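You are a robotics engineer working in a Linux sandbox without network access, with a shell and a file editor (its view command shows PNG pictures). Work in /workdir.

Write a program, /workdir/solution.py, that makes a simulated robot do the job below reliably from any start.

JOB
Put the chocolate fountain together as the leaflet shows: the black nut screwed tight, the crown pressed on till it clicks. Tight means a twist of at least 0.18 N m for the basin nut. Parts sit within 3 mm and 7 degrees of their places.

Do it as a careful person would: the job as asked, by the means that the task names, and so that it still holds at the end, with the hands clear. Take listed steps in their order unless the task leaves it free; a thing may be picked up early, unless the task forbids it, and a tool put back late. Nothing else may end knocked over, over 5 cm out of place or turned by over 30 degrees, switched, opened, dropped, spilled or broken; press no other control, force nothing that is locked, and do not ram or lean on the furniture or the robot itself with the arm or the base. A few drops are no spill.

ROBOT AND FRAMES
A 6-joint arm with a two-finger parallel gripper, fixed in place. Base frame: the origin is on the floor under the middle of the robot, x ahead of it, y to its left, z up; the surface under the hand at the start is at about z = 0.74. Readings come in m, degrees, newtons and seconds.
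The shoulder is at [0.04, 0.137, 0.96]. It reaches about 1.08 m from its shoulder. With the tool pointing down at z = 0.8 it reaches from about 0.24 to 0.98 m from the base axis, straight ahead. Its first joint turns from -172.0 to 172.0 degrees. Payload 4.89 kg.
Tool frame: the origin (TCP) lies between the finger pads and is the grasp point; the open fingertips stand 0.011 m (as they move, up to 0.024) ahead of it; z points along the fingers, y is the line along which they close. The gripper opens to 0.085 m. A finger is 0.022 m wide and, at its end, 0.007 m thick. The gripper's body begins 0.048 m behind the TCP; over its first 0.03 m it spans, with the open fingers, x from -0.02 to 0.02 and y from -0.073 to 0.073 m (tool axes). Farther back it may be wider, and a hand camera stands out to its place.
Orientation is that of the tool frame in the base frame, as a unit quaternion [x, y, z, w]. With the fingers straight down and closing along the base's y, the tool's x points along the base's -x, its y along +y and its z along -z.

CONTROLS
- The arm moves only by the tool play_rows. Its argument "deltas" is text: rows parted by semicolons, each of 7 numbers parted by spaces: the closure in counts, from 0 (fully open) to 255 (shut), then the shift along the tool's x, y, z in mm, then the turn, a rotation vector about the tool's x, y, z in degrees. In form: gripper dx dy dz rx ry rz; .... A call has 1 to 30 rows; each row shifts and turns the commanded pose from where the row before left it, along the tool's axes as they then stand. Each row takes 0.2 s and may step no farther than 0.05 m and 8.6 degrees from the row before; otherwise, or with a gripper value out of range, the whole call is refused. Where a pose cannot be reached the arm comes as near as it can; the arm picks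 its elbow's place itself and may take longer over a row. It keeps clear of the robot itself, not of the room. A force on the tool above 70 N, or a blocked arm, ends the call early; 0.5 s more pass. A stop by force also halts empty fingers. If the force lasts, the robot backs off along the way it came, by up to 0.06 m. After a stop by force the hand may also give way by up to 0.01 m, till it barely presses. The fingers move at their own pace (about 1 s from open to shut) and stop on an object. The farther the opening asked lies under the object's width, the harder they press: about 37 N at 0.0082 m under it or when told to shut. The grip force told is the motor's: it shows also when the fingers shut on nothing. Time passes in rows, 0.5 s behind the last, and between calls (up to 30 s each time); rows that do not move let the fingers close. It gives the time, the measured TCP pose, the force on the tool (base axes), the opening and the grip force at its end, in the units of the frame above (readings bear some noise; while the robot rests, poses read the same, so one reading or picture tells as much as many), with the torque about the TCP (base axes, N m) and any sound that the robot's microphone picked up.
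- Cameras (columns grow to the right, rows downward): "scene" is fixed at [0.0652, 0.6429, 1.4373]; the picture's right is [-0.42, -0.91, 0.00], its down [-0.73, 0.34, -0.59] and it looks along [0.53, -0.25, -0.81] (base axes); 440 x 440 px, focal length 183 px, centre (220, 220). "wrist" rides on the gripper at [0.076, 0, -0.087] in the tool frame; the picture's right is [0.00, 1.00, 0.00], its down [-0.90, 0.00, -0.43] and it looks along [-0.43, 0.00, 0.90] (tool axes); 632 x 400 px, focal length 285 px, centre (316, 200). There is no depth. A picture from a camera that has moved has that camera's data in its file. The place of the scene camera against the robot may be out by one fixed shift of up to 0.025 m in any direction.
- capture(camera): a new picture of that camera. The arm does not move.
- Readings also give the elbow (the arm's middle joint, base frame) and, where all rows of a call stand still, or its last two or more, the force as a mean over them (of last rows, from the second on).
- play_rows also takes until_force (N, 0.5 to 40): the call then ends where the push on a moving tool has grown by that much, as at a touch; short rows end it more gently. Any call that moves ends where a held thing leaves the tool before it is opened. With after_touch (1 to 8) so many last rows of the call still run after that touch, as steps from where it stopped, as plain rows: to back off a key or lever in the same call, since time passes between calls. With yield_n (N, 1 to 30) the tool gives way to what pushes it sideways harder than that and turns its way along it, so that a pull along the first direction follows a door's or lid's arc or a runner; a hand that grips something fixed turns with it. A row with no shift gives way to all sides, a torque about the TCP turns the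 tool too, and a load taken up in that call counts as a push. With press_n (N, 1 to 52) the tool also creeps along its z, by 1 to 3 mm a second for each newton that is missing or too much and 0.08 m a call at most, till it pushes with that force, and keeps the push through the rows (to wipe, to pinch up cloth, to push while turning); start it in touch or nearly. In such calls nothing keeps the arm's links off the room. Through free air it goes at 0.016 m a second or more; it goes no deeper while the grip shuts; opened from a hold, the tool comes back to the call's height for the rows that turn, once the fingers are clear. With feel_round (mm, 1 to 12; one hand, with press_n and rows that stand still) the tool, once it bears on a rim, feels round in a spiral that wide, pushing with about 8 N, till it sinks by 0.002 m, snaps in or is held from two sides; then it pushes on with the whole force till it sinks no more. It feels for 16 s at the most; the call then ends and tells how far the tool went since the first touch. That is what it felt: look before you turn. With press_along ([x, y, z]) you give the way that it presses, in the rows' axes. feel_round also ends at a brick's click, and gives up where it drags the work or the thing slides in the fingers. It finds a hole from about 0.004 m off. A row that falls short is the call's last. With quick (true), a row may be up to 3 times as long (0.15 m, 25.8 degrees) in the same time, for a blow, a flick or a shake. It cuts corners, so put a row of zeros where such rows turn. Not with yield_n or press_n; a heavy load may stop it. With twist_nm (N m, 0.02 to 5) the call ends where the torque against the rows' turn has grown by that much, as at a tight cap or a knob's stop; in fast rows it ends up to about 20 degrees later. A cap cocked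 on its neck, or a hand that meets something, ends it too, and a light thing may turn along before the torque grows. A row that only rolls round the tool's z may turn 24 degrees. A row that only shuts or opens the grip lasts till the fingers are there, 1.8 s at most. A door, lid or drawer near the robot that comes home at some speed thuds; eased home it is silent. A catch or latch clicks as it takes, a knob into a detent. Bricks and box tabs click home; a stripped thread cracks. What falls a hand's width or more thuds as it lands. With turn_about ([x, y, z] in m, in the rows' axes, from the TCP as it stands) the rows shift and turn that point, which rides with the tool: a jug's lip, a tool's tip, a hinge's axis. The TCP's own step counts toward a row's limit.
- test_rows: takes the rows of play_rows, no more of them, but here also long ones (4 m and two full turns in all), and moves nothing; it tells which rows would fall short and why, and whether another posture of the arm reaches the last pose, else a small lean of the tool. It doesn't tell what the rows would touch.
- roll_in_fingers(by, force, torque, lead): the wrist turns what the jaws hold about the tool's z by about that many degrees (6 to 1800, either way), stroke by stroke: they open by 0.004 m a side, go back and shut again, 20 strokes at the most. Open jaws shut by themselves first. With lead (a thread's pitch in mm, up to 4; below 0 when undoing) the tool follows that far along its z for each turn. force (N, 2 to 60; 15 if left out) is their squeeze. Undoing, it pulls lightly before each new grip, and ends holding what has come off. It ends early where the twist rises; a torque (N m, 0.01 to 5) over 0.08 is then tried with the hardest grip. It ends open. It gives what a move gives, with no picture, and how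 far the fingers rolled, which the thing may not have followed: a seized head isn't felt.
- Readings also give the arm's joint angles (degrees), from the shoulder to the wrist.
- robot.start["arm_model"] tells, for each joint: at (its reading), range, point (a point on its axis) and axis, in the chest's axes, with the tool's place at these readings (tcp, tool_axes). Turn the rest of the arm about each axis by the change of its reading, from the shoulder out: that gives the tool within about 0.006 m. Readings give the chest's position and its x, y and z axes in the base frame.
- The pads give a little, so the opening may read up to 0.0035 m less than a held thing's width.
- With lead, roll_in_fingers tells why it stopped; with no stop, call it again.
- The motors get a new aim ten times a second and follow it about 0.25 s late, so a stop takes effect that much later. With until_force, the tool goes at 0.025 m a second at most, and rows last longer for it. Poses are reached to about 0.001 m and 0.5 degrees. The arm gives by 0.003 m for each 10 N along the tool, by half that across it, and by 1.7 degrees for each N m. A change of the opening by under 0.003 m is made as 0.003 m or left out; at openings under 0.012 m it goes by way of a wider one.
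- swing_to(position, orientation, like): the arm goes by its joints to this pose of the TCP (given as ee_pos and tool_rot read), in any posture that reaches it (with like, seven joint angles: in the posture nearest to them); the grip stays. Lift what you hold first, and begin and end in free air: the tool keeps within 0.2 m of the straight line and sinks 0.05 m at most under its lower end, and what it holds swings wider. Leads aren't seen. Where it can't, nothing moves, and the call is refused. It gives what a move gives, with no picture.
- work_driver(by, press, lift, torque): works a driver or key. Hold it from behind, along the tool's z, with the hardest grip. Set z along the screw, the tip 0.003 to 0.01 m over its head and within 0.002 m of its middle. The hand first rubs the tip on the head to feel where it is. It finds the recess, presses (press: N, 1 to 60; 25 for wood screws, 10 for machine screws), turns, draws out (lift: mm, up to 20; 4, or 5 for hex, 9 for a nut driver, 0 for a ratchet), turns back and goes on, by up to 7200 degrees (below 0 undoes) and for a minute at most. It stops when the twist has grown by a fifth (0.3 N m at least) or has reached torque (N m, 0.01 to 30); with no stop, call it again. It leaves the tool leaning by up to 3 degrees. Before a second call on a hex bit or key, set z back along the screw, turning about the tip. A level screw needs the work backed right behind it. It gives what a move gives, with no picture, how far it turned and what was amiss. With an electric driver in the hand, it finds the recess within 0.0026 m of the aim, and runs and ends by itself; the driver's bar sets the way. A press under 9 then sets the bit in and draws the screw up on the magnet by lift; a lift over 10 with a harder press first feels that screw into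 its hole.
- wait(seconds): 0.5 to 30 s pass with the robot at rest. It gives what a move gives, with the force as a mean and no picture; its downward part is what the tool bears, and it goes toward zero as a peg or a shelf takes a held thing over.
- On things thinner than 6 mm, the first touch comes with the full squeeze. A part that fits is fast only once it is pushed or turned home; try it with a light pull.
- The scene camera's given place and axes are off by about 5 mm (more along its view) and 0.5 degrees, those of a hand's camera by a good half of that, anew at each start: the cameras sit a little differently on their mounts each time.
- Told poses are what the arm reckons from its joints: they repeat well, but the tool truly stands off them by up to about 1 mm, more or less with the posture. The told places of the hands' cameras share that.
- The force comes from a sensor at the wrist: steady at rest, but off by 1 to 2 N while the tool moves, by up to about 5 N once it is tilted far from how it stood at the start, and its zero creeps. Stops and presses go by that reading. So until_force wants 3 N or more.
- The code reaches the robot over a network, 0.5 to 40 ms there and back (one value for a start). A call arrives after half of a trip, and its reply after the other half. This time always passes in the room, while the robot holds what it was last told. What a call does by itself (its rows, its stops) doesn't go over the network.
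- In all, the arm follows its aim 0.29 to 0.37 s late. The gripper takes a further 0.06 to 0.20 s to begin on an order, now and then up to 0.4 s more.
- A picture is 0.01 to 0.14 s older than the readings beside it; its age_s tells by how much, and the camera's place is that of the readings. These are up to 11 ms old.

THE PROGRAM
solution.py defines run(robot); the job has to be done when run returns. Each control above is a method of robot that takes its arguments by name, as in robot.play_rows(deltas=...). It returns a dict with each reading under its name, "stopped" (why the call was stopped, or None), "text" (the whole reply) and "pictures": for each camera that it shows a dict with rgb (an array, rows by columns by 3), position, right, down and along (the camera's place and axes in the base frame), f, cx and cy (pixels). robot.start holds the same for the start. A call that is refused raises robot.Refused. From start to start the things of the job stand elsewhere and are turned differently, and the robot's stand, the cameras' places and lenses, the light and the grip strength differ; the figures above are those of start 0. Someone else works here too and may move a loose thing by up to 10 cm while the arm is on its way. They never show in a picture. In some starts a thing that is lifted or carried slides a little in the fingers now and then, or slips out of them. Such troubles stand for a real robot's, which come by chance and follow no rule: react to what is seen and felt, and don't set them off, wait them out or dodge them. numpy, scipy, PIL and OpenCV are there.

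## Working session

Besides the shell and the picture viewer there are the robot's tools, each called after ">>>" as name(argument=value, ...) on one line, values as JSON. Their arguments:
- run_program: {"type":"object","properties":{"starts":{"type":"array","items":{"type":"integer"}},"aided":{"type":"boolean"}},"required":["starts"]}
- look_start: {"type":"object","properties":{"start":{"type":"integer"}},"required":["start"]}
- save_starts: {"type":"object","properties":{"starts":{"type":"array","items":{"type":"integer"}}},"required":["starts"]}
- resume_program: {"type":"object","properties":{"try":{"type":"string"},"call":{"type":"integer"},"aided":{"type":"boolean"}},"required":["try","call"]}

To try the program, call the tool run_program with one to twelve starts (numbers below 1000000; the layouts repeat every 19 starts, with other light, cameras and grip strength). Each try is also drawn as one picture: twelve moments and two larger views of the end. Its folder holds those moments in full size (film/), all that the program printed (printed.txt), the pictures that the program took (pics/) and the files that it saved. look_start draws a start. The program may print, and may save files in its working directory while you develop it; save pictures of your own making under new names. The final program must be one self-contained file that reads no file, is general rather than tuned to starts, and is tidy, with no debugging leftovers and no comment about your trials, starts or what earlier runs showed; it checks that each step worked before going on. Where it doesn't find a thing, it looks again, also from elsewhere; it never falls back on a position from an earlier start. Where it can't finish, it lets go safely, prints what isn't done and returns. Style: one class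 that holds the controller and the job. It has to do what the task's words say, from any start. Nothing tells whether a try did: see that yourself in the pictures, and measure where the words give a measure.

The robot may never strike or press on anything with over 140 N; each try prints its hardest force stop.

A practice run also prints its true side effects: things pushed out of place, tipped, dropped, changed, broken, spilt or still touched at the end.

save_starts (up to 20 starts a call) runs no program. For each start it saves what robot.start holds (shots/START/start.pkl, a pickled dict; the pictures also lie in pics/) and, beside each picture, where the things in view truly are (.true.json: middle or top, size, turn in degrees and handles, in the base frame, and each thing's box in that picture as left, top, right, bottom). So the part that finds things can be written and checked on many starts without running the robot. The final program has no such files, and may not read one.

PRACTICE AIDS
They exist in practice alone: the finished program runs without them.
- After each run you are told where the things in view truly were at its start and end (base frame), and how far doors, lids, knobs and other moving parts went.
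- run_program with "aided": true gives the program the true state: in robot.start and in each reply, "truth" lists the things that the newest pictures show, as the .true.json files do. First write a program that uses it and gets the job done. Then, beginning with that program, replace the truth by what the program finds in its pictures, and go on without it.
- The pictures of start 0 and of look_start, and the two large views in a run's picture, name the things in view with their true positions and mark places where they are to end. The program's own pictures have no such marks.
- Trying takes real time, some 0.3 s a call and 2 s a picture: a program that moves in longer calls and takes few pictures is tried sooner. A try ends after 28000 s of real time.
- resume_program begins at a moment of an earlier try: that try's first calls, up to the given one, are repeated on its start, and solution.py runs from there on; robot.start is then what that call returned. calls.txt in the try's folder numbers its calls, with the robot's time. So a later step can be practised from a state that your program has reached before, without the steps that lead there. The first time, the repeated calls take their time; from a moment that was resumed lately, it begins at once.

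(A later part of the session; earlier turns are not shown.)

>>> run_program(starts=[2,8,11,15], aided=true)

```text
start 2: the program ran to its end; ended at 408 s after 158 calls; force stops 0; side effects: none; picture: runs/022_start2/film.png
truly, at the start (base frame, m): fountain base middle [0.555, 0.533, 0.788], turned -5.0 degrees; fountain basin middle [0.342, 0.505, 0.761], turned -18.0 degrees; fountain tower middle [0.356, 0.662, 0.819], turned -64.0 degrees; white auger middle [0.806, 0.686, 0.835], turned -62.0 degrees; large fountain tier middle [0.744, 0.517, 0.761], turned -111.0 degrees; medium fountain tier middle [0.666, 0.71, 0.758], turned -98.0 degrees; small fountain tier middle [0.531, 0.711, 0.756], turned -43.0 degrees; basin nut middle [0.567, 0.391, 0.746], turned 109.0 degrees; fountain crown middle [0.27, 0.774, 0.756], turned -18.0 degrees
truly, at the end (base frame, m): fountain base middle [0.554, 0.533, 0.788], turned -12.0 degrees; fountain basin middle [0.555, 0.536, 0.836], turned -44.0 degrees; fountain tower middle [0.554, 0.536, 0.897], turned 139.0 degrees; white auger middle [0.685, 0.626, 0.751], turned -56.0 degrees; large fountain tier middle [0.744, 0.517, 0.761], turned -111.0 degrees; medium fountain tier middle [0.666, 0.71, 0.758], turned -98.0 degrees; small fountain tier middle [0.531, 0.711, 0.756], turned -43.0 degrees; fountain crown middle [0.27, 0.774, 0.756], turned -18.0 degrees
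truly, parts that move: pink box lid flap turns from 90 (shut) to 0 (open) degrees: 0 at the start, 0 to 0 on the way, 0 at the end; pink box left lid wing turns from 90 (shut) to 0 (open) degrees: 0 at the start, 0 to 0 on the way, 0 at the end; pink box lid turns from 90 (shut) to 0 (open) degrees: 0 at the start, 0 to 0 on the way, 0 at the end; pink box right lid wing turns from 90 (shut) to 0 (open) degrees: 0 at the start, 0 to 0 on the way, 0 at the end; pink box left back ear turns from 90 (shut) to 0 (open) degrees: 0 at the start, 0 to 0 on the way, 0 at the end; pink box back wall turns from 90 (shut) to 0 (open) degrees: -0 at the start, -0 to -0 on the way, -0 at the end
The basin is in place.
The nut is in place.
Trouble: forced tower.
The tower is in place.
Trouble: forced auger.
Trouble: no room to take the auger.
Trouble: no room to take the auger.
Trouble: no room to take the auger.
Trouble: no room to take the auger.
Trouble: no room to take the auger.
Trouble: no room to take the auger.
Trouble: no room to take the auger.
Trouble: no room to take the auger.
Trouble: no room to take the auger.
Trouble: no room to take the auger.
Trouble: no room to take the auger.
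Trouble: no room to take the auger.
Trouble: no room to take the auger.
Giving up: the auger would not go on. Not done: auger, large tier, medium tier, small tier, crown.

start 8: the program ran to its end; ended at 733 s after 310 calls; force stops 0; side effects: none; picture: runs/022_start8/film.png
truly, at the start (base frame, m): fountain base middle [0.405, 0.542, 0.788], turned -12.0 degrees; fountain basin middle [0.171, 0.453, 0.761], turned -63.0 degrees; fountain tower middle [0.265, 0.631, 0.819], turned 117.0 degrees; white auger middle [0.713, 0.678, 0.835], turned -71.0 degrees; large fountain tier middle [0.672, 0.43, 0.761], turned -151.0 degrees; medium fountain tier middle [0.584, 0.661, 0.758], turned -85.0 degrees; small fountain tier middle [0.4, 0.721, 0.756], turned -114.0 degrees; basin nut middle [0.544, 0.493, 0.746], turned 16.0 degrees; fountain crown middle [0.11, 0.724, 0.756], turned 172.0 degrees
truly, at the end (base frame, m): fountain base middle [0.404, 0.541, 0.788], turned -16.0 degrees; fountain basin middle [0.406, 0.545, 0.836], turned -95.0 degrees; fountain tower middle [0.406, 0.544, 0.897], turned -60.0 degrees; white auger middle [0.405, 0.544, 0.908], turned 91.0 degrees; large fountain tier middle [0.406, 0.544, 0.869], turned -128.0 degrees; medium fountain tier middle [0.406, 0.544, 0.908], turned -137.0 degrees; small fountain tier middle [0.406, 0.544, 0.943], turned 96.0 degrees; fountain crown middle [0.406, 0.544, 0.982], turned -180.0 degrees
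truly, parts that move: pink box lid flap turns from 90 (shut) to 0 (open) degrees: 0 at the start, 0 to 0 on the way, 0 at the end; pink box left lid wing turns from 90 (shut) to 0 (open) degrees: 0 at the start, 0 to 0 on the way, 0 at the end; pink box lid turns from 90 (shut) to 0 (open) degrees: 0 at the start, 0 to 0 on the way, 0 at the end; pink box right lid wing turns from 90 (shut) to 0 (open) degrees: 0 at the start, 0 to 0 on the way, 0 at the end; pink box left back ear turns from 90 (shut) to 0 (open) degrees: 0 at the start, 0 to 0 on the way, 0 at the end; pink box back wall turns from 90 (shut) to 0 (open) degrees: -0 at the start, -0 to -0 on the way, -0 at the end
The basin is in place.
The nut is in place.
Trouble: forced tower.
The tower is in place.
Trouble: forced auger.
The auger is in place.
The large tier is in place.
The medium tier is in place.
The small tier is in place.
Trouble: forced crown.
The crown is in place.

start 11: the program ran to its end; ended at 700 s after 298 calls; force stops 0; side effects: none; picture: runs/022_start11/film.png
truly, at the start (base frame, m): fountain base middle [0.442, 0.509, 0.788], turned -158.0 degrees; fountain basin middle [0.2, 0.492, 0.761], turned -103.0 degrees; fountain tower middle [0.204, 0.645, 0.819], turned 38.0 degrees; white auger middle [0.675, 0.712, 0.835], turned -73.0 degrees; large fountain tier middle [0.692, 0.58, 0.761], turned -171.0 degrees; medium fountain tier middle [0.518, 0.698, 0.758], turned 146.0 degrees; small fountain tier middle [0.373, 0.7, 0.756], turned -86.0 degrees; basin nut middle [0.472, 0.33, 0.746], turned -180.0 degrees; fountain crown middle [0.123, 0.762, 0.756], turned 25.0 degrees; pink box lid flap middle [-0.04, 0.39, 0.741], turned to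 0.0 degrees (shut 90.0, open 0.0)
truly, at the end (base frame, m): fountain base middle [0.443, 0.508, 0.788], turned -165.0 degrees; fountain basin middle [0.444, 0.505, 0.836], turned -129.0 degrees; fountain tower middle [0.443, 0.505, 0.897], turned 51.0 degrees; white auger middle [0.443, 0.505, 0.908], turned 58.0 degrees; large fountain tier middle [0.443, 0.505, 0.869], turned 152.0 degrees; medium fountain tier middle [0.443, 0.505, 0.907], turned 54.0 degrees; small fountain tier middle [0.443, 0.505, 0.943], turned -48.0 degrees; fountain crown middle [0.443, 0.505, 0.982], turned 143.0 degrees
truly, parts that move: pink box lid flap turns from 90 (shut) to 0 (open) degrees: 0 at the start, 0 to 0 on the way, 0 at the end; pink box left lid wing turns from 90 (shut) to 0 (open) degrees: 0 at the start, 0 to 0 on the way, 0 at the end; pink box lid turns from 90 (shut) to 0 (open) degrees: 0 at the start, 0 to 0 on the way, 0 at the end; pink box right lid wing turns from 90 (shut) to 0 (open) degrees: 0 at the start, 0 to 0 on the way, 0 at the end; pink box left back ear turns from 90 (shut) to 0 (open) degrees: 0 at the start, 0 to 0 on the way, 0 at the end; pink box back wall turns from 90 (shut) to 0 (open) degrees: -0 at the start, -0 to -0 on the way, -0 at the end
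The basin is in place.
The nut is in place.
Trouble: forced tower.
The tower is in place.
Trouble: forced auger.
The auger is in place.
The large tier is in place.
The medium tier is in place.
The small tier is in place.
Trouble: forced crown.
The crown is in place.

start 15: the program ran to its end; ended at 783 s after 320 calls; force stops 0; side effects: none; picture: runs/022_start15/film.png
truly, at the start (base frame, m): fountain base middle [0.334, 0.582, 0.788], turned -4.0 degrees; fountain basin middle [0.107, 0.524, 0.761], turned -88.0 degrees; fountain tower middle [0.083, 0.886, 0.819], turned 129.0 degrees; white auger middle [0.639, 0.805, 0.835], turned -73.0 degrees; large fountain tier middle [0.608, 0.53, 0.761], turned -96.0 degrees; medium fountain tier middle [0.501, 0.758, 0.758], turned -83.0 degrees; small fountain tier middle [0.326, 0.759, 0.756], turned -117.0 degrees; basin nut middle [0.451, 0.533, 0.746], turned 51.0 degrees; fountain crown middle [0.196, 0.754, 0.756], turned 90.0 degrees; pink box lid flap middle [-0.09, 0.44, 0.741], turned to 0.0 degrees (shut 90.0, open 0.0)
truly, at the end (base frame, m): fountain base middle [0.334, 0.582, 0.788], turned -11.0 degrees; fountain basin middle [0.334, 0.585, 0.836], turned -119.0 degrees; fountain tower middle [0.335, 0.585, 0.897], turned -112.0 degrees; white auger middle [0.335, 0.585, 0.908], turned 68.0 degrees; large fountain tier middle [0.335, 0.585, 0.869], turned -75.0 degrees; medium fountain tier middle [0.335, 0.585, 0.907], turned -143.0 degrees; small fountain tier middle [0.335, 0.585, 0.942], turned -117.0 degrees; fountain crown middle [0.335, 0.585, 0.982], turned 150.0 degrees
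truly, parts that move: pink box lid flap turns from 90 (shut) to 0 (open) degrees: 0 at the start, 0 to 0 on the way, 0 at the end; pink box lid turns from 90 (shut) to 0 (open) degrees: 0 at the start, 0 to 0 on the way, 0 at the end; pink box left lid wing turns from 90 (shut) to 0 (open) degrees: 0 at the start, 0 to 0 on the way, 0 at the end; pink box right lid wing turns from 90 (shut) to 0 (open) degrees: 0 at the start, 0 to 0 on the way, 0 at the end; pink box back wall turns from 90 (shut) to 0 (open) degrees: -0 at the start, -0 to -0 on the way, -0 at the end; pink box left back ear turns from 90 (shut) to 0 (open) degrees: 0 at the start, 0 to 0 on the way, 0 at the end
The basin is in place.
The nut is in place.
Trouble: forced tower.
The tower is in place.
Trouble: forced auger.
The auger is in place.
The large tier is in place.
The medium tier is in place.
The small tier is in place.
Trouble: forced crown.
The crown is in place.
```

```bash
cd /workdir; ls; wc -l src/*.py; python3 dev/odd.py 022 | head -100
```

```text
__pycache__
dev
pics
runs
shots
solution.py
src
src_v1
start0
  360 src/a_geometry.py
  468 src/b_vision.py
  114 src/c_head.py
  134 src/c_plan.py
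  218 src/d_look.py
  215 src/e_job.py
 1509 total
022_start11 END c298 t700 [' 8
 [tower] EXC install RuntimeError('forced tower')
 [tower] find_lost tower c95 t262
 [tower] search tower c97 t265
 [tower] locate p33 tower True err[ 0. -0.3 0.4] tilt 95/95
 [tower] locate p35 tower True err[ 0.3 -0.1 -0.7] tilt 95/95
 [auger] ! c142 None thud F [-0.5, -0.8, 0.2] Tz 0.0 gap 0.0335
 [auger] EXC install RuntimeError('forced auger')
 [auger] find_lost auger c143 t350
 [auger] search auger c145 t353
 [auger] locate p48 auger True err[ 0.8 0.4 -1.5] tilt 90/90 (3.9s)
 [auger] locate p50 auger True err[ 0.1 -0.6 -1.5] tilt 90/90 (4.1s)
 [auger] w p51 auger there 0.35/142 err[-0.7 0.2 -1.4]
 [auger] w p52 auger there 0.36/144 err[-0.9 0.3 -1.4]
 [auger] w p53 auger there 0.36/142 err[-1.1 0.6 -1.3]
 [auger] search base c178 t427
 [auger] locate p59 auger True err[ 0.7 -0.7 -1.3] tilt 0/0 (4.2s)
 [crown] EXC install RuntimeError('forced crown')
 [crown] find_lost crown c263 t618
 [crown] search crown c265 t620
 [crown] locate p85 crown True err[-0.5 -0.1 -2.2] tilt 67/67 (6.8s)
 [crown] locate p87 crown True err[-0.6 0.1 -2.2] tilt 67/67 (4.5s)
022_start15 END c320 t783 [' 8
 [tower] EXC install RuntimeError('forced tower')
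 [tower] find_lost tower c95 t277
 [tower] search tower c97 t280
 [tower] locate p33 tower True err[ 0.8 0.7 -2. ] tilt 95/95
 [tower] locate p35 tower True err[ 0.6 0.4 -1.2] tilt 95/95
 [tower] w p40 base there 0.74/351 err[ 0.2 0.2 -0.7] | g0.44 d10.8 a26.2 rel[39.9 51.6 40.9] err[ 3.3 3.2 -5.9] tilt 26/27
 [tower] w p41 base there 0.79/239 err[-0.5 0.1 -1.3] | g0.67 d2.5 a0.8 rel[-0.9 -1.8 37. ] err[ 0.9 0.8 -4.3] tilt 1/0
 [auger] ! c142 None thud F [0.1, -0.5, 1.1] Tz 0.02 gap 0.0328
 [auger] EXC install RuntimeError('forced auger')
 [auger] find_lost auger c143 t366
 [auger] search auger c145 t369
 [auger] locate p48 auger True err[ 0.2 -1. -2. ] tilt 90/90 (4.7s)
 [auger] locate p50 auger True err[ 0.4 -0.3 -1. ] tilt 90/90
 [auger] w p51 auger there 0.26/114 err[ 1.1 -0. -2. ]
 [auger] w p52 auger there 0.22/77 err[ 1. 0.2 -1. ]
 [auger] w p53 auger there 0.22/66 err[ 1. 0.4 -1.1]
 [large] locate p59 large tier True err[ 0.6 0.2 -1.4] tilt 0/0
 [large] w p59 large tier moved 0.83/319 err[ 0.6 0.2 -1.4]
 [crown] EXC install RuntimeError('forced crown')
 [crown] find_lost crown c264 t640
 [crown] search crown c266 t643
 [crown] locate p84 crown True err[-0.4 -0. -1.1] tilt 180/180
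 [crown] -> False
 [crown] set_down c279 t664
 [crown] -> False
 [crown] find_lost crown c285 t692
 [crown] search crown c287 t695
 [crown] locate p90 crown True err[-0.6 -0.8 -0.6] tilt 67/67 (7.2s)
 [crown] locate p92 crown True err[-0.2 -0. -2.6] tilt 67/67 (4.2s)
022_start2 END c158 t408 [' 3
 [basin] locate p12 basin True err[ 0.4 -0.7 -0.5] tilt 0/0
 [basin] w p12 basin moved 0.80/376 err[ 0.4 -0.7 -0.5]
 [tower] EXC install RuntimeError('forced tower')
 [tower] find_lost tower c98 t282
 [tower] search tower c100 t284
 [tower] locate p34 tower True err[-1. 0.1 0.4] tilt 95/95
 [tower] locate p36 tower True err[-0.3 -0.1 -0.8] tilt 95/95
 [auger] EXC install RuntimeError('forced auger')
 [auger] find_lost auger c147 t375
 [auger] search auger c149 t377
 [auger] locate p49 auger True err[ 1.9 0.4 -1.5] tilt 90/90 (5.3s)
 [auger] locate p51 auger True err[ 0.8 0.2 -1.5] tilt 90/90 (3.3s)
 [auger] EXC plan_pick RuntimeError('no room to take the auger')
 [auger] EXC pick RuntimeError('no room to take the auger')
 [auger] EXC install RuntimeError('no room to take the auger')
 [auger] EXC plan_pick RuntimeError('no room to take the auger')
 [auger] EXC pick RuntimeError('no room to take the auger')
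 [auger] EXC install RuntimeError('no room to take the auger')
 [auger] EXC plan_pick RuntimeError('no room to take the auger')
 [auger] EXC pick RuntimeError('no room to take the auger')
 [auger] EXC install RuntimeError('no room to take the auger')
 [auger] EXC plan_pick RuntimeError('no room to take the auger')
 [auger] EXC pick RuntimeError('no room to take the auger')
 [auger] EXC install RuntimeError('no room to take the auger')
 [auger] EXC plan_pick RuntimeError('no room to take the auger')
 [auger] EXC pick RuntimeError('no room to take the auger')
 [auger] EXC install RuntimeError('no room to take the auger')
 [auger] EXC plan_pick RuntimeError('no room to take the auger')
 [auger] EXC pick RuntimeError('no room to take the auger')
 [auger] EXC install RuntimeError('no room to take the auger')
 [auger] EXC plan_pick RuntimeError('no room to take the auger')
 [auger] EXC pick RuntimeError('no room to take the auger')
 [auger] EXC install RuntimeError('no room to take the auger')
 [auger] EXC plan_pick RuntimeError('no room to take the auger')
 [auger] EXC pick RuntimeError('no room to take the auger')
 [auger] EXC install RuntimeError('no room to take the auger')
 [auger] EXC plan_pick RuntimeError('no room to take the auger')
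 [auger] EXC pick RuntimeError('no room to take the auger')
 [auger] EXC install RuntimeError('no room to take the auger')
 [auger] EXC plan_pick RuntimeError('no room to take the auger')
 [auger] EXC pick RuntimeError('no room to take the auger')
 [auger] EXC install RuntimeError('no room to take the auger')
 [auger] EXC plan_pick RuntimeError('no room to take the auger')
 [auger] EXC pick RuntimeError('no room to take the auger')
 [auger] EXC install RuntimeError('no room to take the auger')
 [auger] EXC plan_pick RuntimeError('no room to take the auger')
 [auger] EXC pick RuntimeError('no room to take the auger')
```

```bash
cd /workdir; cat src/a_geometry.py src/b_vision.py
```

```text
"""Puts the chocolate fountain together: basin, nut, tower, auger, three tiers, crown.

All parts are bodies of revolution. Their outlines serve both to find them in the wrist camera's
pictures and to keep the arm clear of them. Lengths are in m unless they stand beside MM.
"""
import math
from collections import namedtuple
from functools import lru_cache

import cv2
import numpy as np
from scipy import ndimage, optimize
from scipy.spatial.transform import Rotation

MM = 1e-3
UP = np.array([0.0, 0.0, 1.0])
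FINGERS_DOWN = np.diag([1.0, -1.0, -1.0])
FULL_OPENING = 0.085
TABLE = 0.74

# Half sections as (radius, height above the foot), in mm.
OUTLINES = {
    'base': [(0, 0), (70, 0), (69.5, 55), (56, 72), (54, 74.5), (12, 75), (12, 95), (10.5, 97.3), (7.3, 97.3),
             (4.3, 94), (4.3, 79), (0, 79)],
    'knob': [(60, 10), (79, 10), (79, 45), (60, 45)],
    'basin': [(12.8, 0), (52, 0), (68, 11), (78, 24), (82, 34), (84.4, 43.3), (80.3, 43.3), (78, 34), (74, 24),
              (65, 13), (50, 3.3), (12.8, 3.3)],
    'nut': [(12.6, 0), (16.5, 0), (16.8, 11), (16, 13), (12.6, 13)],
    'tower': [(21.5, 0), (24.5, 0), (24.5, 52), (21.5, 55), (21.5, 88), (18.5, 91), (18.5, 121), (15.5, 124),
              (15.5, 156.5), (12.6, 157.3), (12.6, 20), (21.5, 16)],
    'auger': [(0, 0), (4.1, 0), (4.1, 26), (5.1, 28), (5.1, 33), (11.3, 33), (11.3, 150), (5.1, 150), (5.1, 156),
              (6.5, 159.5), (6.5, 177.3), (0, 177.3)],
    'shaft': [(0, 0), (4.1, 0), (4.1, 26), (5.1, 28), (5.1, 156), (6.5, 159.5), (6.5, 177.3), (0, 177.3)],
    'stand': [(0, 0), (45, 0), (45, 66), (0, 66)],
    'large tier': [(61, 0), (64, 0), (55, 10), (42, 19), (26, 26), (25.2, 42), (22.1, 42), (22.1, 23.5), (41, 16),
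                   (53, 8)],
    'medium tier': [(47, 0), (50, 0), (43, 9), (34, 16), (23, 21), (22.2, 37), (19.1, 37), (19.1, 18.4), (33, 13),
                    (41, 7)],
    'small tier': [(35, 0), (38, 0), (33, 8), (27, 14), (20, 17.5), (19.2, 33.4), (16.1, 33.4), (16.1, 15), (26, 11),
                   (31, 6)],
    'crown': [(16, 0), (19.3, 0), (19.3, 10), (28, 19), (28, 32.2), (26.1, 32.2), (26, 21), (18.4, 13.2), (9.4, 13.2),
              (9.4, 10.5), (16, 10.5)],
}

# width: across the grip; tips: the fingertips' height above the part's foot; seat: the foot's height
# above the table when the part is in place; entry: the same when it first meets the fountain;
# rests: the tilts, in degrees, at which it can come to rest on the table.
Step = namedtuple('Step', 'width tips seat entry rests')
STEPS = {
    'basin': Step(7 * MM, 27 * MM, 75 * MM, 97 * MM, (0, 180)),
    'nut': Step(34 * MM, 2 * MM, 84 * MM, 97 * MM, (0, 90)),
    'tower': Step(31 * MM, 126 * MM, 78 * MM, 97 * MM, (0, 95)),
    'auger': Step(13 * MM, 160 * MM, 79 * MM, 236 * MM, (90,)),
    'large tier': Step(50 * MM, 27.5 * MM, 108 * MM, 257 * MM, (0, 133, 180)),
    'medium tier': Step(44 * MM, 23 * MM, 149 * MM, 257 * MM, (0, 127, 180)),
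    'small tier': Step(38 * MM, 19.5 * MM, 186 * MM, 257 * MM, (0, 119, 180)),
    'crown': Step(56 * MM, 7 * MM, 225.5 * MM, 257 * MM, (0, 67, 180)),
}
NUT_HOME, NUT_PITCH, NUT_TWIST = 78 * MM, 2, 0.24
AUGER_FOOT = 6 * MM
STAND_WIDTH, STAND_HEIGHT = 64 * MM, 66 * MM
BOARD_WIDTH, BOARD_LENGTH, BOARD_LEAN = 0.42, 0.305, math.radians(30)

# A body's frame has its origin in the middle of its foot and its z along its axis.
Body = namedtuple('Body', 'name pose')
Grasp = namedtuple('Grasp', 'pose cost')
Arm = namedtuple('Arm', 'shoulder upper fore offset wrist hand limits')


# ---------------------------------------------------------------- poses

def unit(v):
    return v / np.maximum(np.linalg.norm(v, axis=-1, keepdims=True), 1e-12)


def wrap(angle):
    return (angle + np.pi) % (2 * np.pi) - np.pi


def grid(*ranges):
    """All combinations of the values, one to a row."""
    return np.stack(np.meshgrid(*map(np.atleast_1d, ranges), indexing='ij'), -1).reshape(-1, len(ranges))


def level(angle):
    """The level unit vector with this heading."""
    angle = np.asarray(angle, float)
    return np.stack([np.cos(angle), np.sin(angle), np.zeros_like(angle)], -1)


def turn(rotvec):
    return Rotation.from_rotvec(rotvec).as_matrix()


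def pose_of(position=(0, 0, 0), axes=np.eye(3)):
    position, axes = np.asarray(position, float), np.asarray(axes, float)
    pose = np.zeros(np.broadcast_shapes(position.shape[:-1], axes.shape[:-2]) + (4, 4))
    pose[..., :3, :3], pose[..., :3, 3], pose[..., 3, 3] = axes, position, 1
    return pose


def shifted(pose, by):
    return pose_of(pose[..., :3, 3] + by, pose[..., :3, :3])


def carried(pose, points):
    return points @ np.swapaxes(pose[..., :3, :3], -1, -2) + pose[..., None, :3, 3]


def swing(source, target):
    """The rotation vector of the shortest turn from one direction to another."""
    normal = np.cross(source, target)
    return unit(normal) * math.atan2(np.linalg.norm(normal), source @ target)


def nudge(twist):
    """The pose for a small shift and turn."""
    twist = np.asarray(twist, float)
    return pose_of(twist[..., :3], turn(twist[..., 3:]))


def spins(count):
    """Poses that turn about z in so many even steps."""
    return pose_of(axes=turn(np.arange(count)[:, None] * 2 * np.pi / count * UP))


def foot_of(body):
    return body.pose[:3, 3]


def moved(body, by):
    return Body(body.name, by @ body.pose)


def tilt_of(body):
    return math.degrees(math.acos(np.clip(body.pose[2, 2], -1, 1)))


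def is_lying(body):
    return 25 < tilt_of(body) < 155


# ---------------------------------------------------------------- shapes

FIELD_CELL, FIELD_BORDER = 0.25 * MM, 40 * MM


@lru_cache(None)
def size_of(name):
    """Greatest radius and height."""
    return tuple(np.max(OUTLINES[name], axis=0) * MM)


@lru_cache(None)
def distance_field(name):
    radius, height = size_of(name)
    solid = np.zeros((int((height + 2 * FIELD_BORDER) / FIELD_CELL), int((radius + FIELD_BORDER) / FIELD_CELL)),
                     np.uint8)
    corners = (np.array(OUTLINES[name]) * MM + [0, FIELD_BORDER]) / FIELD_CELL
    cv2.fillPoly(solid, [np.round(corners).astype(np.int32)], 1)
    outside, inside = (cv2.distanceTransform(mask, cv2.DIST_L2, 5) for mask in (1 - solid, solid))
    return (outside - inside) * FIELD_CELL


def on_axis(body, height):
    return foot_of(body) + height * body.pose[:3, 2]


def middle_of(body):
    return on_axis(body, size_of(body.name)[1] / 2)


def apart(a, b):
    """The level distance between two bodies' middles."""
    return math.hypot(*(middle_of(a) - middle_of(b))[:2])


def astray(a, b):
    """How far the ends of a body's axis lie apart in two of its poses."""
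    return max(np.linalg.norm(on_axis(a, height) - on_axis(b, height)) for height in (0, size_of(a.name)[1]))


def bottom_of(body):
    radius, height = np.array(OUTLINES[body.name]).T * MM
    return foot_of(body)[2] + (height * body.pose[2, 2] - radius * math.hypot(*body.pose[:2, 2])).min()


def at_rest(name, rotvec, spot):
    """The part, turned so, with its middle over the spot and its lowest point at the spot's height."""
    part = Body(name, pose_of(axes=turn(rotvec)))
    return moved(part, pose_of(spot - np.r_[middle_of(part)[:2], bottom_of(part)]))


def distance_to(body, points):
    """Signed distance from the points to the body's surface."""
    offset = points - foot_of(body)
    if body.name == 'leaflet':
        return distance_to_board(offset @ body.pose[:3, :3])
    if body.name == 'wall':
        return -offset @ body.pose[:3, 1]
    if body.name == 'stand':
        gaps = np.abs(offset @ body.pose[:3, :3] - STAND_HEIGHT / 2 * UP) - np.array([STAND_WIDTH, STAND_WIDTH, STAND_HEIGHT]) / 2
        return np.linalg.norm(np.maximum(gaps, 0), axis=-1) + np.minimum(gaps.max(-1), 0)
    field = distance_field(body.name)
    height = offset @ body.pose[:3, 2]
    column = np.sqrt(np.maximum(np.einsum('...i,...i', offset, offset) - height ** 2, 0)) / FIELD_CELL
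    row = (height + FIELD_BORDER) / FIELD_CELL
    near_row, near_column = np.clip(row, 0, field.shape[0] - 1), np.minimum(column, field.shape[1] - 1)
    beyond = np.hypot(row - near_row, column - near_column) * FIELD_CELL
    return field[(near_row + 0.5).astype(int), (near_column + 0.5).astype(int)] + 0.7 * beyond


def distance_to_board(points):
    """The leaflet's board leans back from its foot line; the room under it counts as taken."""
    side, back, height = np.moveaxis(points, -1, 0)
    gaps = np.array([np.max([height * math.sin(BOARD_LEAN) - back * math.cos(BOARD_LEAN), back - 0.2,
                             height - BOARD_LENGTH * math.cos(BOARD_LEAN)], axis=0), np.abs(side) - BOARD_WIDTH / 2])
    return np.hypot(*np.maximum(gaps, 0)) + np.minimum(gaps.max(0), 0)


def along_polygon(corners, spacing):
    corners = np.asarray(corners, float)
    return np.concatenate([np.linspace(a, b, int(np.linalg.norm(b - a) / spacing) + 1, endpoint=False)
                           for a, b in zip(corners, np.roll(corners, -1, axis=0))])


@lru_cache(None)
def skin_of(name):
    """Points on the outside of a part, in its own frame."""
    hull = cv2.convexHull(np.array(OUTLINES[name] + [(0, 0)], np.float32))[:, 0]
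    section = along_polygon(hull, 30) * MM
    angles = np.linspace(0, 2 * np.pi, 24 if size_of(name)[0] > 0.03 else 8, endpoint=False)
    return (section[:, None, :1] * level(angles) + section[:, None, 1:] * UP).reshape(-1, 3)


# ---------------------------------------------------------------- hand and arm

def fingertip(opening):
    """How far the fingertips stand ahead of the TCP."""
    return math.sqrt(0.0575 ** 2 - (opening / 2 - 0.0055) ** 2) - 0.033


def finger_slabs(opening):
    """One finger's links as (half thickness, outline in the tool's y and z), in mm; the pad comes first."""
    y, z = opening / 2 / MM, fingertip(opening) / MM
    return [(11, [(y, z), (y + 7.5, z), (y + 10, z - 22), (y + 10, z - 38), (y, z - 38)]),
            (14, [(y + 2, z - 34), (y + 12, z - 22), (y + 32, z - 46), (y + 32, z - 56), (y + 2, z - 50)]),
            (20, [(0, -50), (y + 1, z - 40), (y + 14, z - 42), (y + 32, z - 50), (73, -68), (73, -92), (0, -95)])]


@lru_cache(None)
def hand_points(opening):
    """Points on the hand in the tool frame, and which of them belong to the fingers' ends."""
    points, ends = [], []
    for index, (half, outline) in enumerate(finger_slabs(opening)):
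        edge = [(x, side * y, z) for y, z in along_polygon(outline, 13) for side in (-1, 1) for x in (-half, 0, half)]
        points += edge
        ends += [index < 2] * len(edge)
    camera = [(x, y, z) for x, z in along_polygon([(54, -80), (92, -80), (102, -100), (90, -130), (40, -130)], 16)
              for y in (-25, -8, 8, 25)]
    housing = [(40 * math.cos(a), 40 * math.sin(a), z) for a in np.arange(16) * np.pi / 8 for z in (-76, -95, -115)]
    points += camera + housing
    ends += [False] * len(camera + housing)
    return np.array(points) * MM, np.array(ends)


def read_arm(start):
    model = start['arm_model']
    point, axis = np.array(model['point']), np.array(model['axis'])

    def across(vector, normal):
        return np.linalg.norm(vector - normal * (vector @ normal))

    limits = np.array(model['range'])[[0, 1, 3, 4, 5, 6]] + [[5, -5], [5, -5], [12, -12], [8, -8], [0, 0], [8, -8]]
    limits[4] = 25, 155
    return Arm(np.array(start['chest position']) + point[0], across(point[3] - point[1], axis[1]),
               across(point[4] - point[3], axis[1]), (point[5] - point[0]) @ axis[1],
               across(point[6] - point[5], axis[6]), (np.array(model['tcp']) - point[5]) @ axis[6],
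               np.radians(limits))


LINK_RADIUS = 0.052


def solve_arm(arm, poses):
    """Joint angles (nan out of reach) for tool poses, elbow up, and the centres of balls that cover the links."""
    x, y, z = (poses[..., :3, i] for i in range(3))
    wrist = poses[..., :3, 3] - arm.hand * z - arm.shoulder
    with np.errstate(invalid='ignore'):
        pan = np.arctan2(wrist[..., 1], wrist[..., 0]) - np.arcsin(arm.offset / np.hypot(wrist[..., 0], wrist[..., 1]))
        out, left = level(pan), level(pan + np.pi / 2)
        pitch = np.arctan2((z * out).sum(-1), -z[..., 2])
        link = out * np.cos(pitch)[..., None] + UP * np.sin(pitch)[..., None]
        bend = wrist - arm.wrist * link
        reach, rise = (bend * out).sum(-1), bend[..., 2]
        elbow = np.arccos((reach ** 2 + rise ** 2 - arm.upper ** 2 - arm.fore ** 2) / (2 * arm.upper * arm.fore))
    lift = np.arctan2(reach, rise) - np.arctan2(arm.fore * np.sin(elbow), arm.upper + arm.fore * np.cos(elbow))
    joints = np.stack([pan, lift, elbow, lift + elbow + pitch, np.arccos(np.clip((z * left).sum(-1), -1, 1)),
                       np.arctan2((y * link).sum(-1), -(x * link).sum(-1))], -1)
    knee = arm.upper * (out * np.sin(lift)[..., None] + UP * np.cos(lift)[..., None])
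    chain = [(knee, bend - arm.offset * left, 9), (bend - arm.offset * left, bend + 0.015 * left, 5),
             (bend - 0.015 * link, wrist + 0.015 * link, 4), (wrist - 0.015 * z, wrist + (arm.hand - 0.15) * z, 4)]
    balls = np.stack([a + (b - a) * t for a, b, count in chain for t in np.linspace(0, 1, count)], -2)
    return joints, balls + arm.shoulder


def polar_state(arm, pose):
    """A pose as radius and bearing round the arm's axis, height, the hand's heading and its lean."""
    offset = pose[:3, 3] - arm.shoulder
    bearing = math.atan2(offset[1], offset[0])
    lean = swing(-UP, pose[:3, 2])
    ahead = turn(-lean) @ pose[:3, 0]
    heading = math.atan2(ahead[1], ahead[0])
    joints = np.nan_to_num(solve_arm(arm, pose)[0])
    by_joints = wrap(joints[0] - bearing) - joints[5]
    relative = by_joints + wrap(heading - bearing - np.pi - by_joints)
    return np.array([math.hypot(*offset[:2]), bearing, pose[2, 3], relative, *(turn(-heading * UP) @ lean)[:2]])


def polar_poses(arm, states):
    radius, bearing, height, relative = states[:, :4].T
    position = arm.shoulder * [1, 1, 0] + radius[:, None] * level(bearing) + height[:, None] * UP
    lean = np.column_stack([states[:, 4:], np.zeros(len(states))])
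    return pose_of(position, turn((bearing + np.pi + relative)[:, None] * UP) @ turn(lean) @ FINGERS_DOWN)


def span(a, b):
    """About how far the hand's points travel between two polar states."""
    change = b - a
    return max(np.linalg.norm(change[:3] * [1, max(a[0], b[0]), 1]),
               0.2 * (abs(change[3] + change[1]) + np.linalg.norm(change[4:])))


def grasps_for(name, tight=False):
    """The tool's poses in the frame of a part: the usual ones, or shallow ones for a `tight` spot.

    The hand leans about its closing line, and the part may sit off the middle of the pads.
    """
    step = STEPS[name]
    tip = fingertip(step.width)

    def from_above(lean, tips, aside=None):
        axes = turn([0, math.radians(lean), 0]) @ FINGERS_DOWN
        position = -axes @ [np.clip(lean / 45, -1, 1) * 7 * MM if aside is None else aside, 0, tip]
< truncated lines 345-558 >
..., blur):
    """About 1 where the picture has an edge with this normal within `blur` pixels, about 0 in clutter."""
    ridges = sample(cv2.GaussianBlur(view.ridges, (0, 0), blur) * (2.5 * blur), pixels)
    nx, ny = normals[..., 0], normals[..., 1]
    return np.minimum(ridges[..., 0] * (nx ** 2 - ny ** 2) + ridges[..., 1] * 2 * nx * ny, 1)


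def borne_out(sights, bodies):
    """The bodies' edge points in all the sights, and how well the pictures agree with each.

    A sight is a view together with the other bodies that may be in the way in it.
    """
    found = []
    for view, others in sights:
        points, pixels, normals = visible_edges(view, bodies, others)
        near = np.linalg.norm(points - view.camera[:3, 3], axis=1) < 0.17
        found.append((points, np.where(near, agreement(view, pixels, normals, 1.8), agreement(view, pixels, normals, 1))))
    return map(np.concatenate, zip(*found))


def support(sights, bodies):
    """The share of the bodies' edges that the pictures bear out, and on how many points that rests."""
    _, shares = borne_out(sights, bodies)
    return shares.sum() / (len(shares) + 10), len(shares)


def best_supported(sights, options):
    return max(((support(sights, bodies)[0], bodies) for bodies in options), key=lambda pair: pair[0], default=(0, []))


def best_twist(sights, bodies, twists, blur, frame=None):
    """The bodies after that one of the twists (in `frame`, else the first body's) which suits the pictures best."""
    frame = bodies[0].pose if frame is None else frame
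    moves = frame @ nudge(twists) @ np.linalg.inv(frame)
    total, count = np.zeros(len(moves)), np.zeros(len(moves))
    for view, others in sights:
        points, _, normals = visible_edges(view, bodies, others, spacing=7)
        pixels = project(view, carried(moves, points))
        shown = sample(free_pixels(view), pixels) > 0
        total, count = total + (agreement(view, pixels, normals, blur) * shown).sum(1), count + shown.sum(1)
    return [moved(body, moves[np.argmax(total / (count + 0.3 * count.max() + 1))]) for body in bodies]


def refine(sights, bodies, spread, frame=None, reaches=(3, 2, 1.5)):
    """The bodies, moved as one till their edges lie on those of the pictures."""
    frame, so_far = bodies[0].pose if frame is None else frame, np.zeros(6)
    for reach in reaches:
        rows = []
        for view, others in sights:
            points, pixels, normals = visible_edges(view, bodies, others)
            rows.append((twist_rates(points, pixel_rates(view, points, normals), frame),
                         *edge_offsets(view, pixels, normals, reach)))
        change = robust_solve(*map(np.concatenate, zip(*rows)), spread, so_far, reach / 3)
        so_far += change
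        move = frame @ nudge(change) @ np.linalg.inv(frame)
        bodies, frame = [moved(body, move) for body in bodies], move @ frame
    return bodies


def with_flights(sights, bodies):
    """The bodies and, where the auger is among them, its flights, turned as suits the pictures best."""
    options = [[*bodies, Body('flights', pose)] for body in bodies if body.name == 'auger'
               for pose in body.pose @ spins(10)]
    return best_supported(sights, options)[1] or bodies


def level_frame(body):
    """The frame with z up at the body's middle; its x heads as the axis of a lying body does."""
    return pose_of(middle_of(body), turn(math.atan2(*body.pose[1::-1, 2]) * is_lying(body) * UP))


def slide_to_fit(sights, stack, reach=0):
    """A stack that rests on something level, slid till it fits the pictures, and how well it then does.

    With a `reach`, all places that near are tried first.
    """
    frame, turnable = level_frame(stack[0]), stack[0].name == 'stand' or is_lying(stack[0])
    bodies = with_flights(sights, stack)
    if reach:
        steps = np.linspace(-1, 1, 9)
        twists = grid(reach * steps, reach * steps, MM * np.arange(-1, 2), 0, 0, 0.1 * steps if turnable else 0)
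        bodies = best_twist(sights, bodies, twists, 1.5, frame)
    bodies = refine(sights, bodies, [4 * MM, 4 * MM, 0.3 * MM, 0, 0, 0.1 * turnable], frame)
    share, count = support(sights, [body for body in bodies if body.name != 'stand'] or bodies)
    return Fit(share, count, bodies[:len(stack)])


def on_plane(view, pixels, height):
    rays = np.column_stack([(pixels - view.centre) / view.focal, np.ones(len(pixels))]) @ view.camera[:3, :3].T
    eye = view.camera[:3, 3]
    return eye[:2] + rays[:, :2] * ((height - eye[2]) / np.minimum(rays[:, 2], -1e-3))[:, None]


def unexplained(view, bodies, height):
    """The view without the edges that belong to these bodies, which stand on a level plane."""
    ridges = view.ridges.copy()
    rows, columns = np.nonzero(np.linalg.norm(ridges, axis=-1) > 0.1)
    spots = np.insert(on_plane(view, np.column_stack([columns, rows]), height), 2, height, axis=1)
    known = ~in_sight(spots, view.camera[:3, 3], bodies, margin=2.5 * MM)
    ridges[rows[known], columns[known]] = 0
    return view._replace(ridges=ridges)


def edges_on_plane(view, height):
    """The picture's thin edges cast on a level plane: their places, directions and the lengths they count for."""
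    ridges = view.ridges @ [1, 1j] * free_pixels(view)
    rows, columns = np.nonzero(np.abs(ridges) > 0.2)
    pixels, ridges = np.column_stack([columns, rows]), ridges[rows, columns]
    spots = on_plane(view, pixels, height)
    steps = on_plane(view, pixels + level(np.angle(ridges) / 2 + np.pi / 2)[:, :2], height) - spots
    return spots, steps, np.abs(ridges) * np.minimum(np.linalg.norm(steps, axis=1), 2.5 * MM)


def peaks_of(values, count, window=7):
    tops = np.argwhere(values == ndimage.maximum_filter(values, window))
    return tops[np.argsort(-values[tuple(tops.T)])[:count]]


def ring_centres(views, rings, middle, reach, count):
    """The likeliest places of an upright axis with these rings (radius, z), by the votes of all edge pixels."""
    cell = 2 * MM
    bins = int(2 * reach / cell)
    corner = middle[:2] - reach
    total = 0
    for radius, height in rings:
        spots, steps, weights = map(np.concatenate, zip(*(edges_on_plane(view, height) for view in views)))
        votes = np.zeros((bins, bins), np.float32)
        for side in (-radius, radius):
            cells = np.floor((spots + side * unit(steps) @ [[0, 1], [-1, 0]] - corner) / cell).astype(int)
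            inside = np.all((cells >= 0) & (cells < bins), axis=1)
            np.add.at(votes, tuple(cells[inside].T), weights[inside])
        blur = 1 + radius / 0.06
        sharp = cv2.GaussianBlur(votes, (0, 0), blur) - cv2.GaussianBlur(votes, (0, 0), 4 * blur)
        total = total + blur * np.sqrt(np.maximum(sharp, 0))
    return corner + (peaks_of(total, count) + 0.5) * cell


def square_poses(views, height, middle, reach, count):
    """The likeliest places and headings of the stand's top, by the votes of all edge pixels."""
    cell, headings = 3 * MM, 48
    bins = int(2 * reach / cell)
    corner = middle[:2] - reach
    votes = np.zeros(headings * bins * bins)
    for view in views:
        spots, steps, weights = edges_on_plane(view, height)
        for side in (-1, 1):
            ahead = side * unit(steps)
            heading = np.round(np.arctan2(ahead[:, 1], ahead[:, 0]) / (2 * np.pi) * headings).astype(int) % headings
            along = np.linspace(-0.45, 0.45, 20)[:, None, None]
            cells = np.floor((spots + STAND_WIDTH * (along * ahead + ahead @ [[0, 0.5], [-0.5, 0]]) - corner) / cell)
            inside = np.all((cells >= 0) & (cells < bins), axis=-1)
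            index = (heading * bins + cells[..., 0]) * bins + cells[..., 1]
            votes += np.bincount(index[inside].astype(int), (weights * inside)[inside], len(votes))
    votes = ndimage.gaussian_filter(votes.reshape(headings, bins, bins).astype(np.float32), 0.8, mode='wrap')
    total = np.sqrt(votes).reshape(4, -1, bins, bins).sum(0)
    return [(corner + (top + 0.5) * cell, total[:, top[0], top[1]].argmax() * 2 * np.pi / headings)
            for top in peaks_of(total.max(0), count)]


def patch_poses(views, body, middle, reach, count):
    """The likeliest places and headings of a lying body, which shows as a patch full of edges on the bare table."""
    cell, headings = 3 * MM, np.arange(48) * np.pi / 48
    bins = int(2 * reach / cell)
    corner, (radius, length) = middle[:2] - reach, size_of(body.name)
    spots, _, weights = map(np.concatenate, zip(*(edges_on_plane(view, middle_of(body)[2]) for view in views)))
    density = np.histogram2d(*((spots - corner) / cell).T, bins, [[0, bins]] * 2, weights=weights)[0]
    offsets, votes = (np.moveaxis(np.indices((81, 81)), 0, -1) - 40) * cell, []
    for heading in headings:
        along, across = (np.abs(offsets @ level(heading + angle)[:2]) for angle in (0, np.pi / 2))
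        beyond = np.hypot(np.maximum(along - max(length / 2 - radius, 0), 0), across) - radius
        patch, border = beyond < 0, (beyond > 6 * MM) & (beyond < 25 * MM)
        kernel = patch / patch.sum() - 1.5 * border / border.sum()
        votes.append(cv2.filter2D(density, -1, kernel, borderType=cv2.BORDER_CONSTANT))
    votes = ndimage.gaussian_filter(np.array(votes), (0, 0.7, 0.7))
    return [(corner + (top + 0.5) * cell, headings[votes[:, top[0], top[1]].argmax()])
            for top in peaks_of(votes.max(0), count, 15)]


def straight_lines(views, height, count):
    """The longest straight edges on a level plane, each as the heading of its normal and its distance from the origin."""
    spots, steps, weights = map(np.concatenate, zip(*(edges_on_plane(view, height) for view in views)))
    cell, bins, headings = 4 * MM, 400, np.radians(np.arange(360))
    votes = np.zeros((len(headings), bins))
    for tally, normal in zip(votes, level(headings)[:, :2]):
        cells = (spots @ normal / cell).astype(int)
        fitting = (np.abs(unit(steps) @ normal) < 0.12) & (cells > 0) & (cells < bins)
        tally += np.bincount(cells[fitting], weights[fitting], bins)
    return [(headings[row], (column + 0.5) * cell) for row, column in peaks_of(votes, count)]


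def candidates(stack, sights, middle, reach, count):
    """A stack of bodies, slid to each place within `reach` of `middle` where the pictures hint at it."""
    lowest, views = stack[0], [view for view, _ in sights]
    if is_lying(lowest):
        return [found for centre, heading in patch_poses(views, lowest, middle, reach, count // 2)
                for found in turn_to_fit(sights, lowest, centre, heading)]
    if lowest.name == 'stand':
        stack = [moved(body, pose_of(axes=lowest.pose[:3, :3].T)) for body in stack]
        places = square_poses(views, foot_of(lowest)[2] + STAND_HEIGHT, middle, reach, count)
    else:
        rings = [(radius * MM, on_axis(body, height * MM)[2]) for body in stack for radius, height in RINGS[body.name]]
        places = [(centre, 0) for centre in ring_centres(views, rings, middle, reach, count)]
    back = pose_of(-middle_of(stack[0]) * [1, 1, 0])
    return [[moved(body, pose_of([*centre, 0], turn(heading * UP)) @ back) for body in stack]
            for centre, heading in places]


def turn_to_fit(sights, body, centre, heading):
    """The two best ways to lay a body near the centre; a long one lies about along the heading."""
    radius, length = size_of(body.name)
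    if length > 3 * radius:
        headings = heading + np.array([0, np.pi])
        twists = grid(np.arange(-24, 25, 2) * MM, np.arange(-6, 6.1, 1.5) * MM, 0, 0, 0, np.linspace(-0.12, 0.12, 13))
    else:
        headings = np.arange(24) * np.pi / 12
        twists = grid(np.arange(-14, 15, 2) * MM, np.arange(-14, 15, 2) * MM, 0, 0, 0, [-0.09, 0, 0.09])
    frames = pose_of([*centre, middle_of(body)[2]], turn(headings[:, None] * UP))
    back = np.linalg.inv(level_frame(body))
    options = [best_twist(sights, [moved(body, frame @ back)], twists, 1.3, frame) for frame in frames]
    return sorted(options, key=lambda bodies: -support(sights, bodies)[0])[:2]


def find_leaflets(sights, table):
    """The leaflets on their boards: long straight edges on the table, with a leaning side at one end at least."""
    rated = []
    for heading, distance in straight_lines([view for view, _ in sights], table, 30):
        board = Body('leaflet', pose_of(distance * level(heading) + table * UP, turn((heading - np.pi / 2) * UP)))
        face = board.pose[:3, :3] @ [0, -math.cos(BOARD_LEAN), math.sin(BOARD_LEAN)]
        facing = [sight for sight in sights if (sight[0].camera[:3, 3] - foot_of(board)) @ face > 0.15]
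        if not facing:
            continue
        slides = np.arange(-1, 1, 5 * MM)[:, None] * board.pose[:3, 0]
        points, tangents = edges_of(board, facing[0][0]._replace(camera=shifted(board.pose, 0.6 * UP)), 6)
        total = 0
        for view, _ in facing:
            pixels, normals = project_edges(view, points + slides[:, None], tangents)
            total = total + ((agreement(view, pixels, normals, 2) - 0.2) * sample(free_pixels(view), pixels)).sum(1)
        board = Body('leaflet', shifted(board.pose, slides[np.argmax(total)]))
        board, = refine(facing, [board], [0.01, 0.01, 0, 0, 0, 0.03], reaches=(5, 3, 2))
        points, shares = borne_out(facing, [board])
        at_foot = points[:, 2] < table + MM
        if min(shares[part].sum() / (part.sum() + 20) for part in (at_foot, ~at_foot)) > 0.3:
            rated.append((shares.sum(), board))
    boards = []
    for _, board in sorted(rated, key=lambda pair: -pair[0]):
        if all(np.linalg.norm(foot_of(board) - foot_of(other)) > 0.35 for other in boards):
            boards.append(board)
    return boards


def calibrate(views, bodies):
    """Adjusts the camera's mount, the table's height and the bodies' places till all the views agree.

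    Returns the correction of the mount and the bodies.
    """
    spread = np.r_[3 * MM, 3 * MM, 5 * MM, 0.006, 0.006, 0.006, 1.5 * MM, np.full(2 * len(bodies), 0.02)]
    so_far = np.zeros(len(spread))
    for reach in (6, 6, 4, 4, 3, 2, 2, 1.5, 1.5):
        rows = []
        for view in views:
            view = view._replace(camera=view.camera @ nudge(so_far[:6]))
            for index, body in enumerate(bodies):
                points, pixels, normals = visible_edges(view, [body], [other for other in bodies if other is not body])
                rates, row = pixel_rates(view, points, normals), np.zeros((len(points), len(spread)))
                row[:, :6], row[:, 6] = -twist_rates(points, rates, view.camera), rates[:, 2]
                row[:, 7 + 2 * index:9 + 2 * index] = rates[:, :2]
                rows.append((row, *edge_offsets(view, pixels, normals, reach)))
        change = robust_solve(*map(np.concatenate, zip(*rows)), spread, so_far, reach / 3)
        so_far += change
        bodies = [moved(body, pose_of([*shift, change[6]])) for body, shift in zip(bodies, change[7:].reshape(-1, 2))]
    return nudge(so_far[:6]), bodies
```

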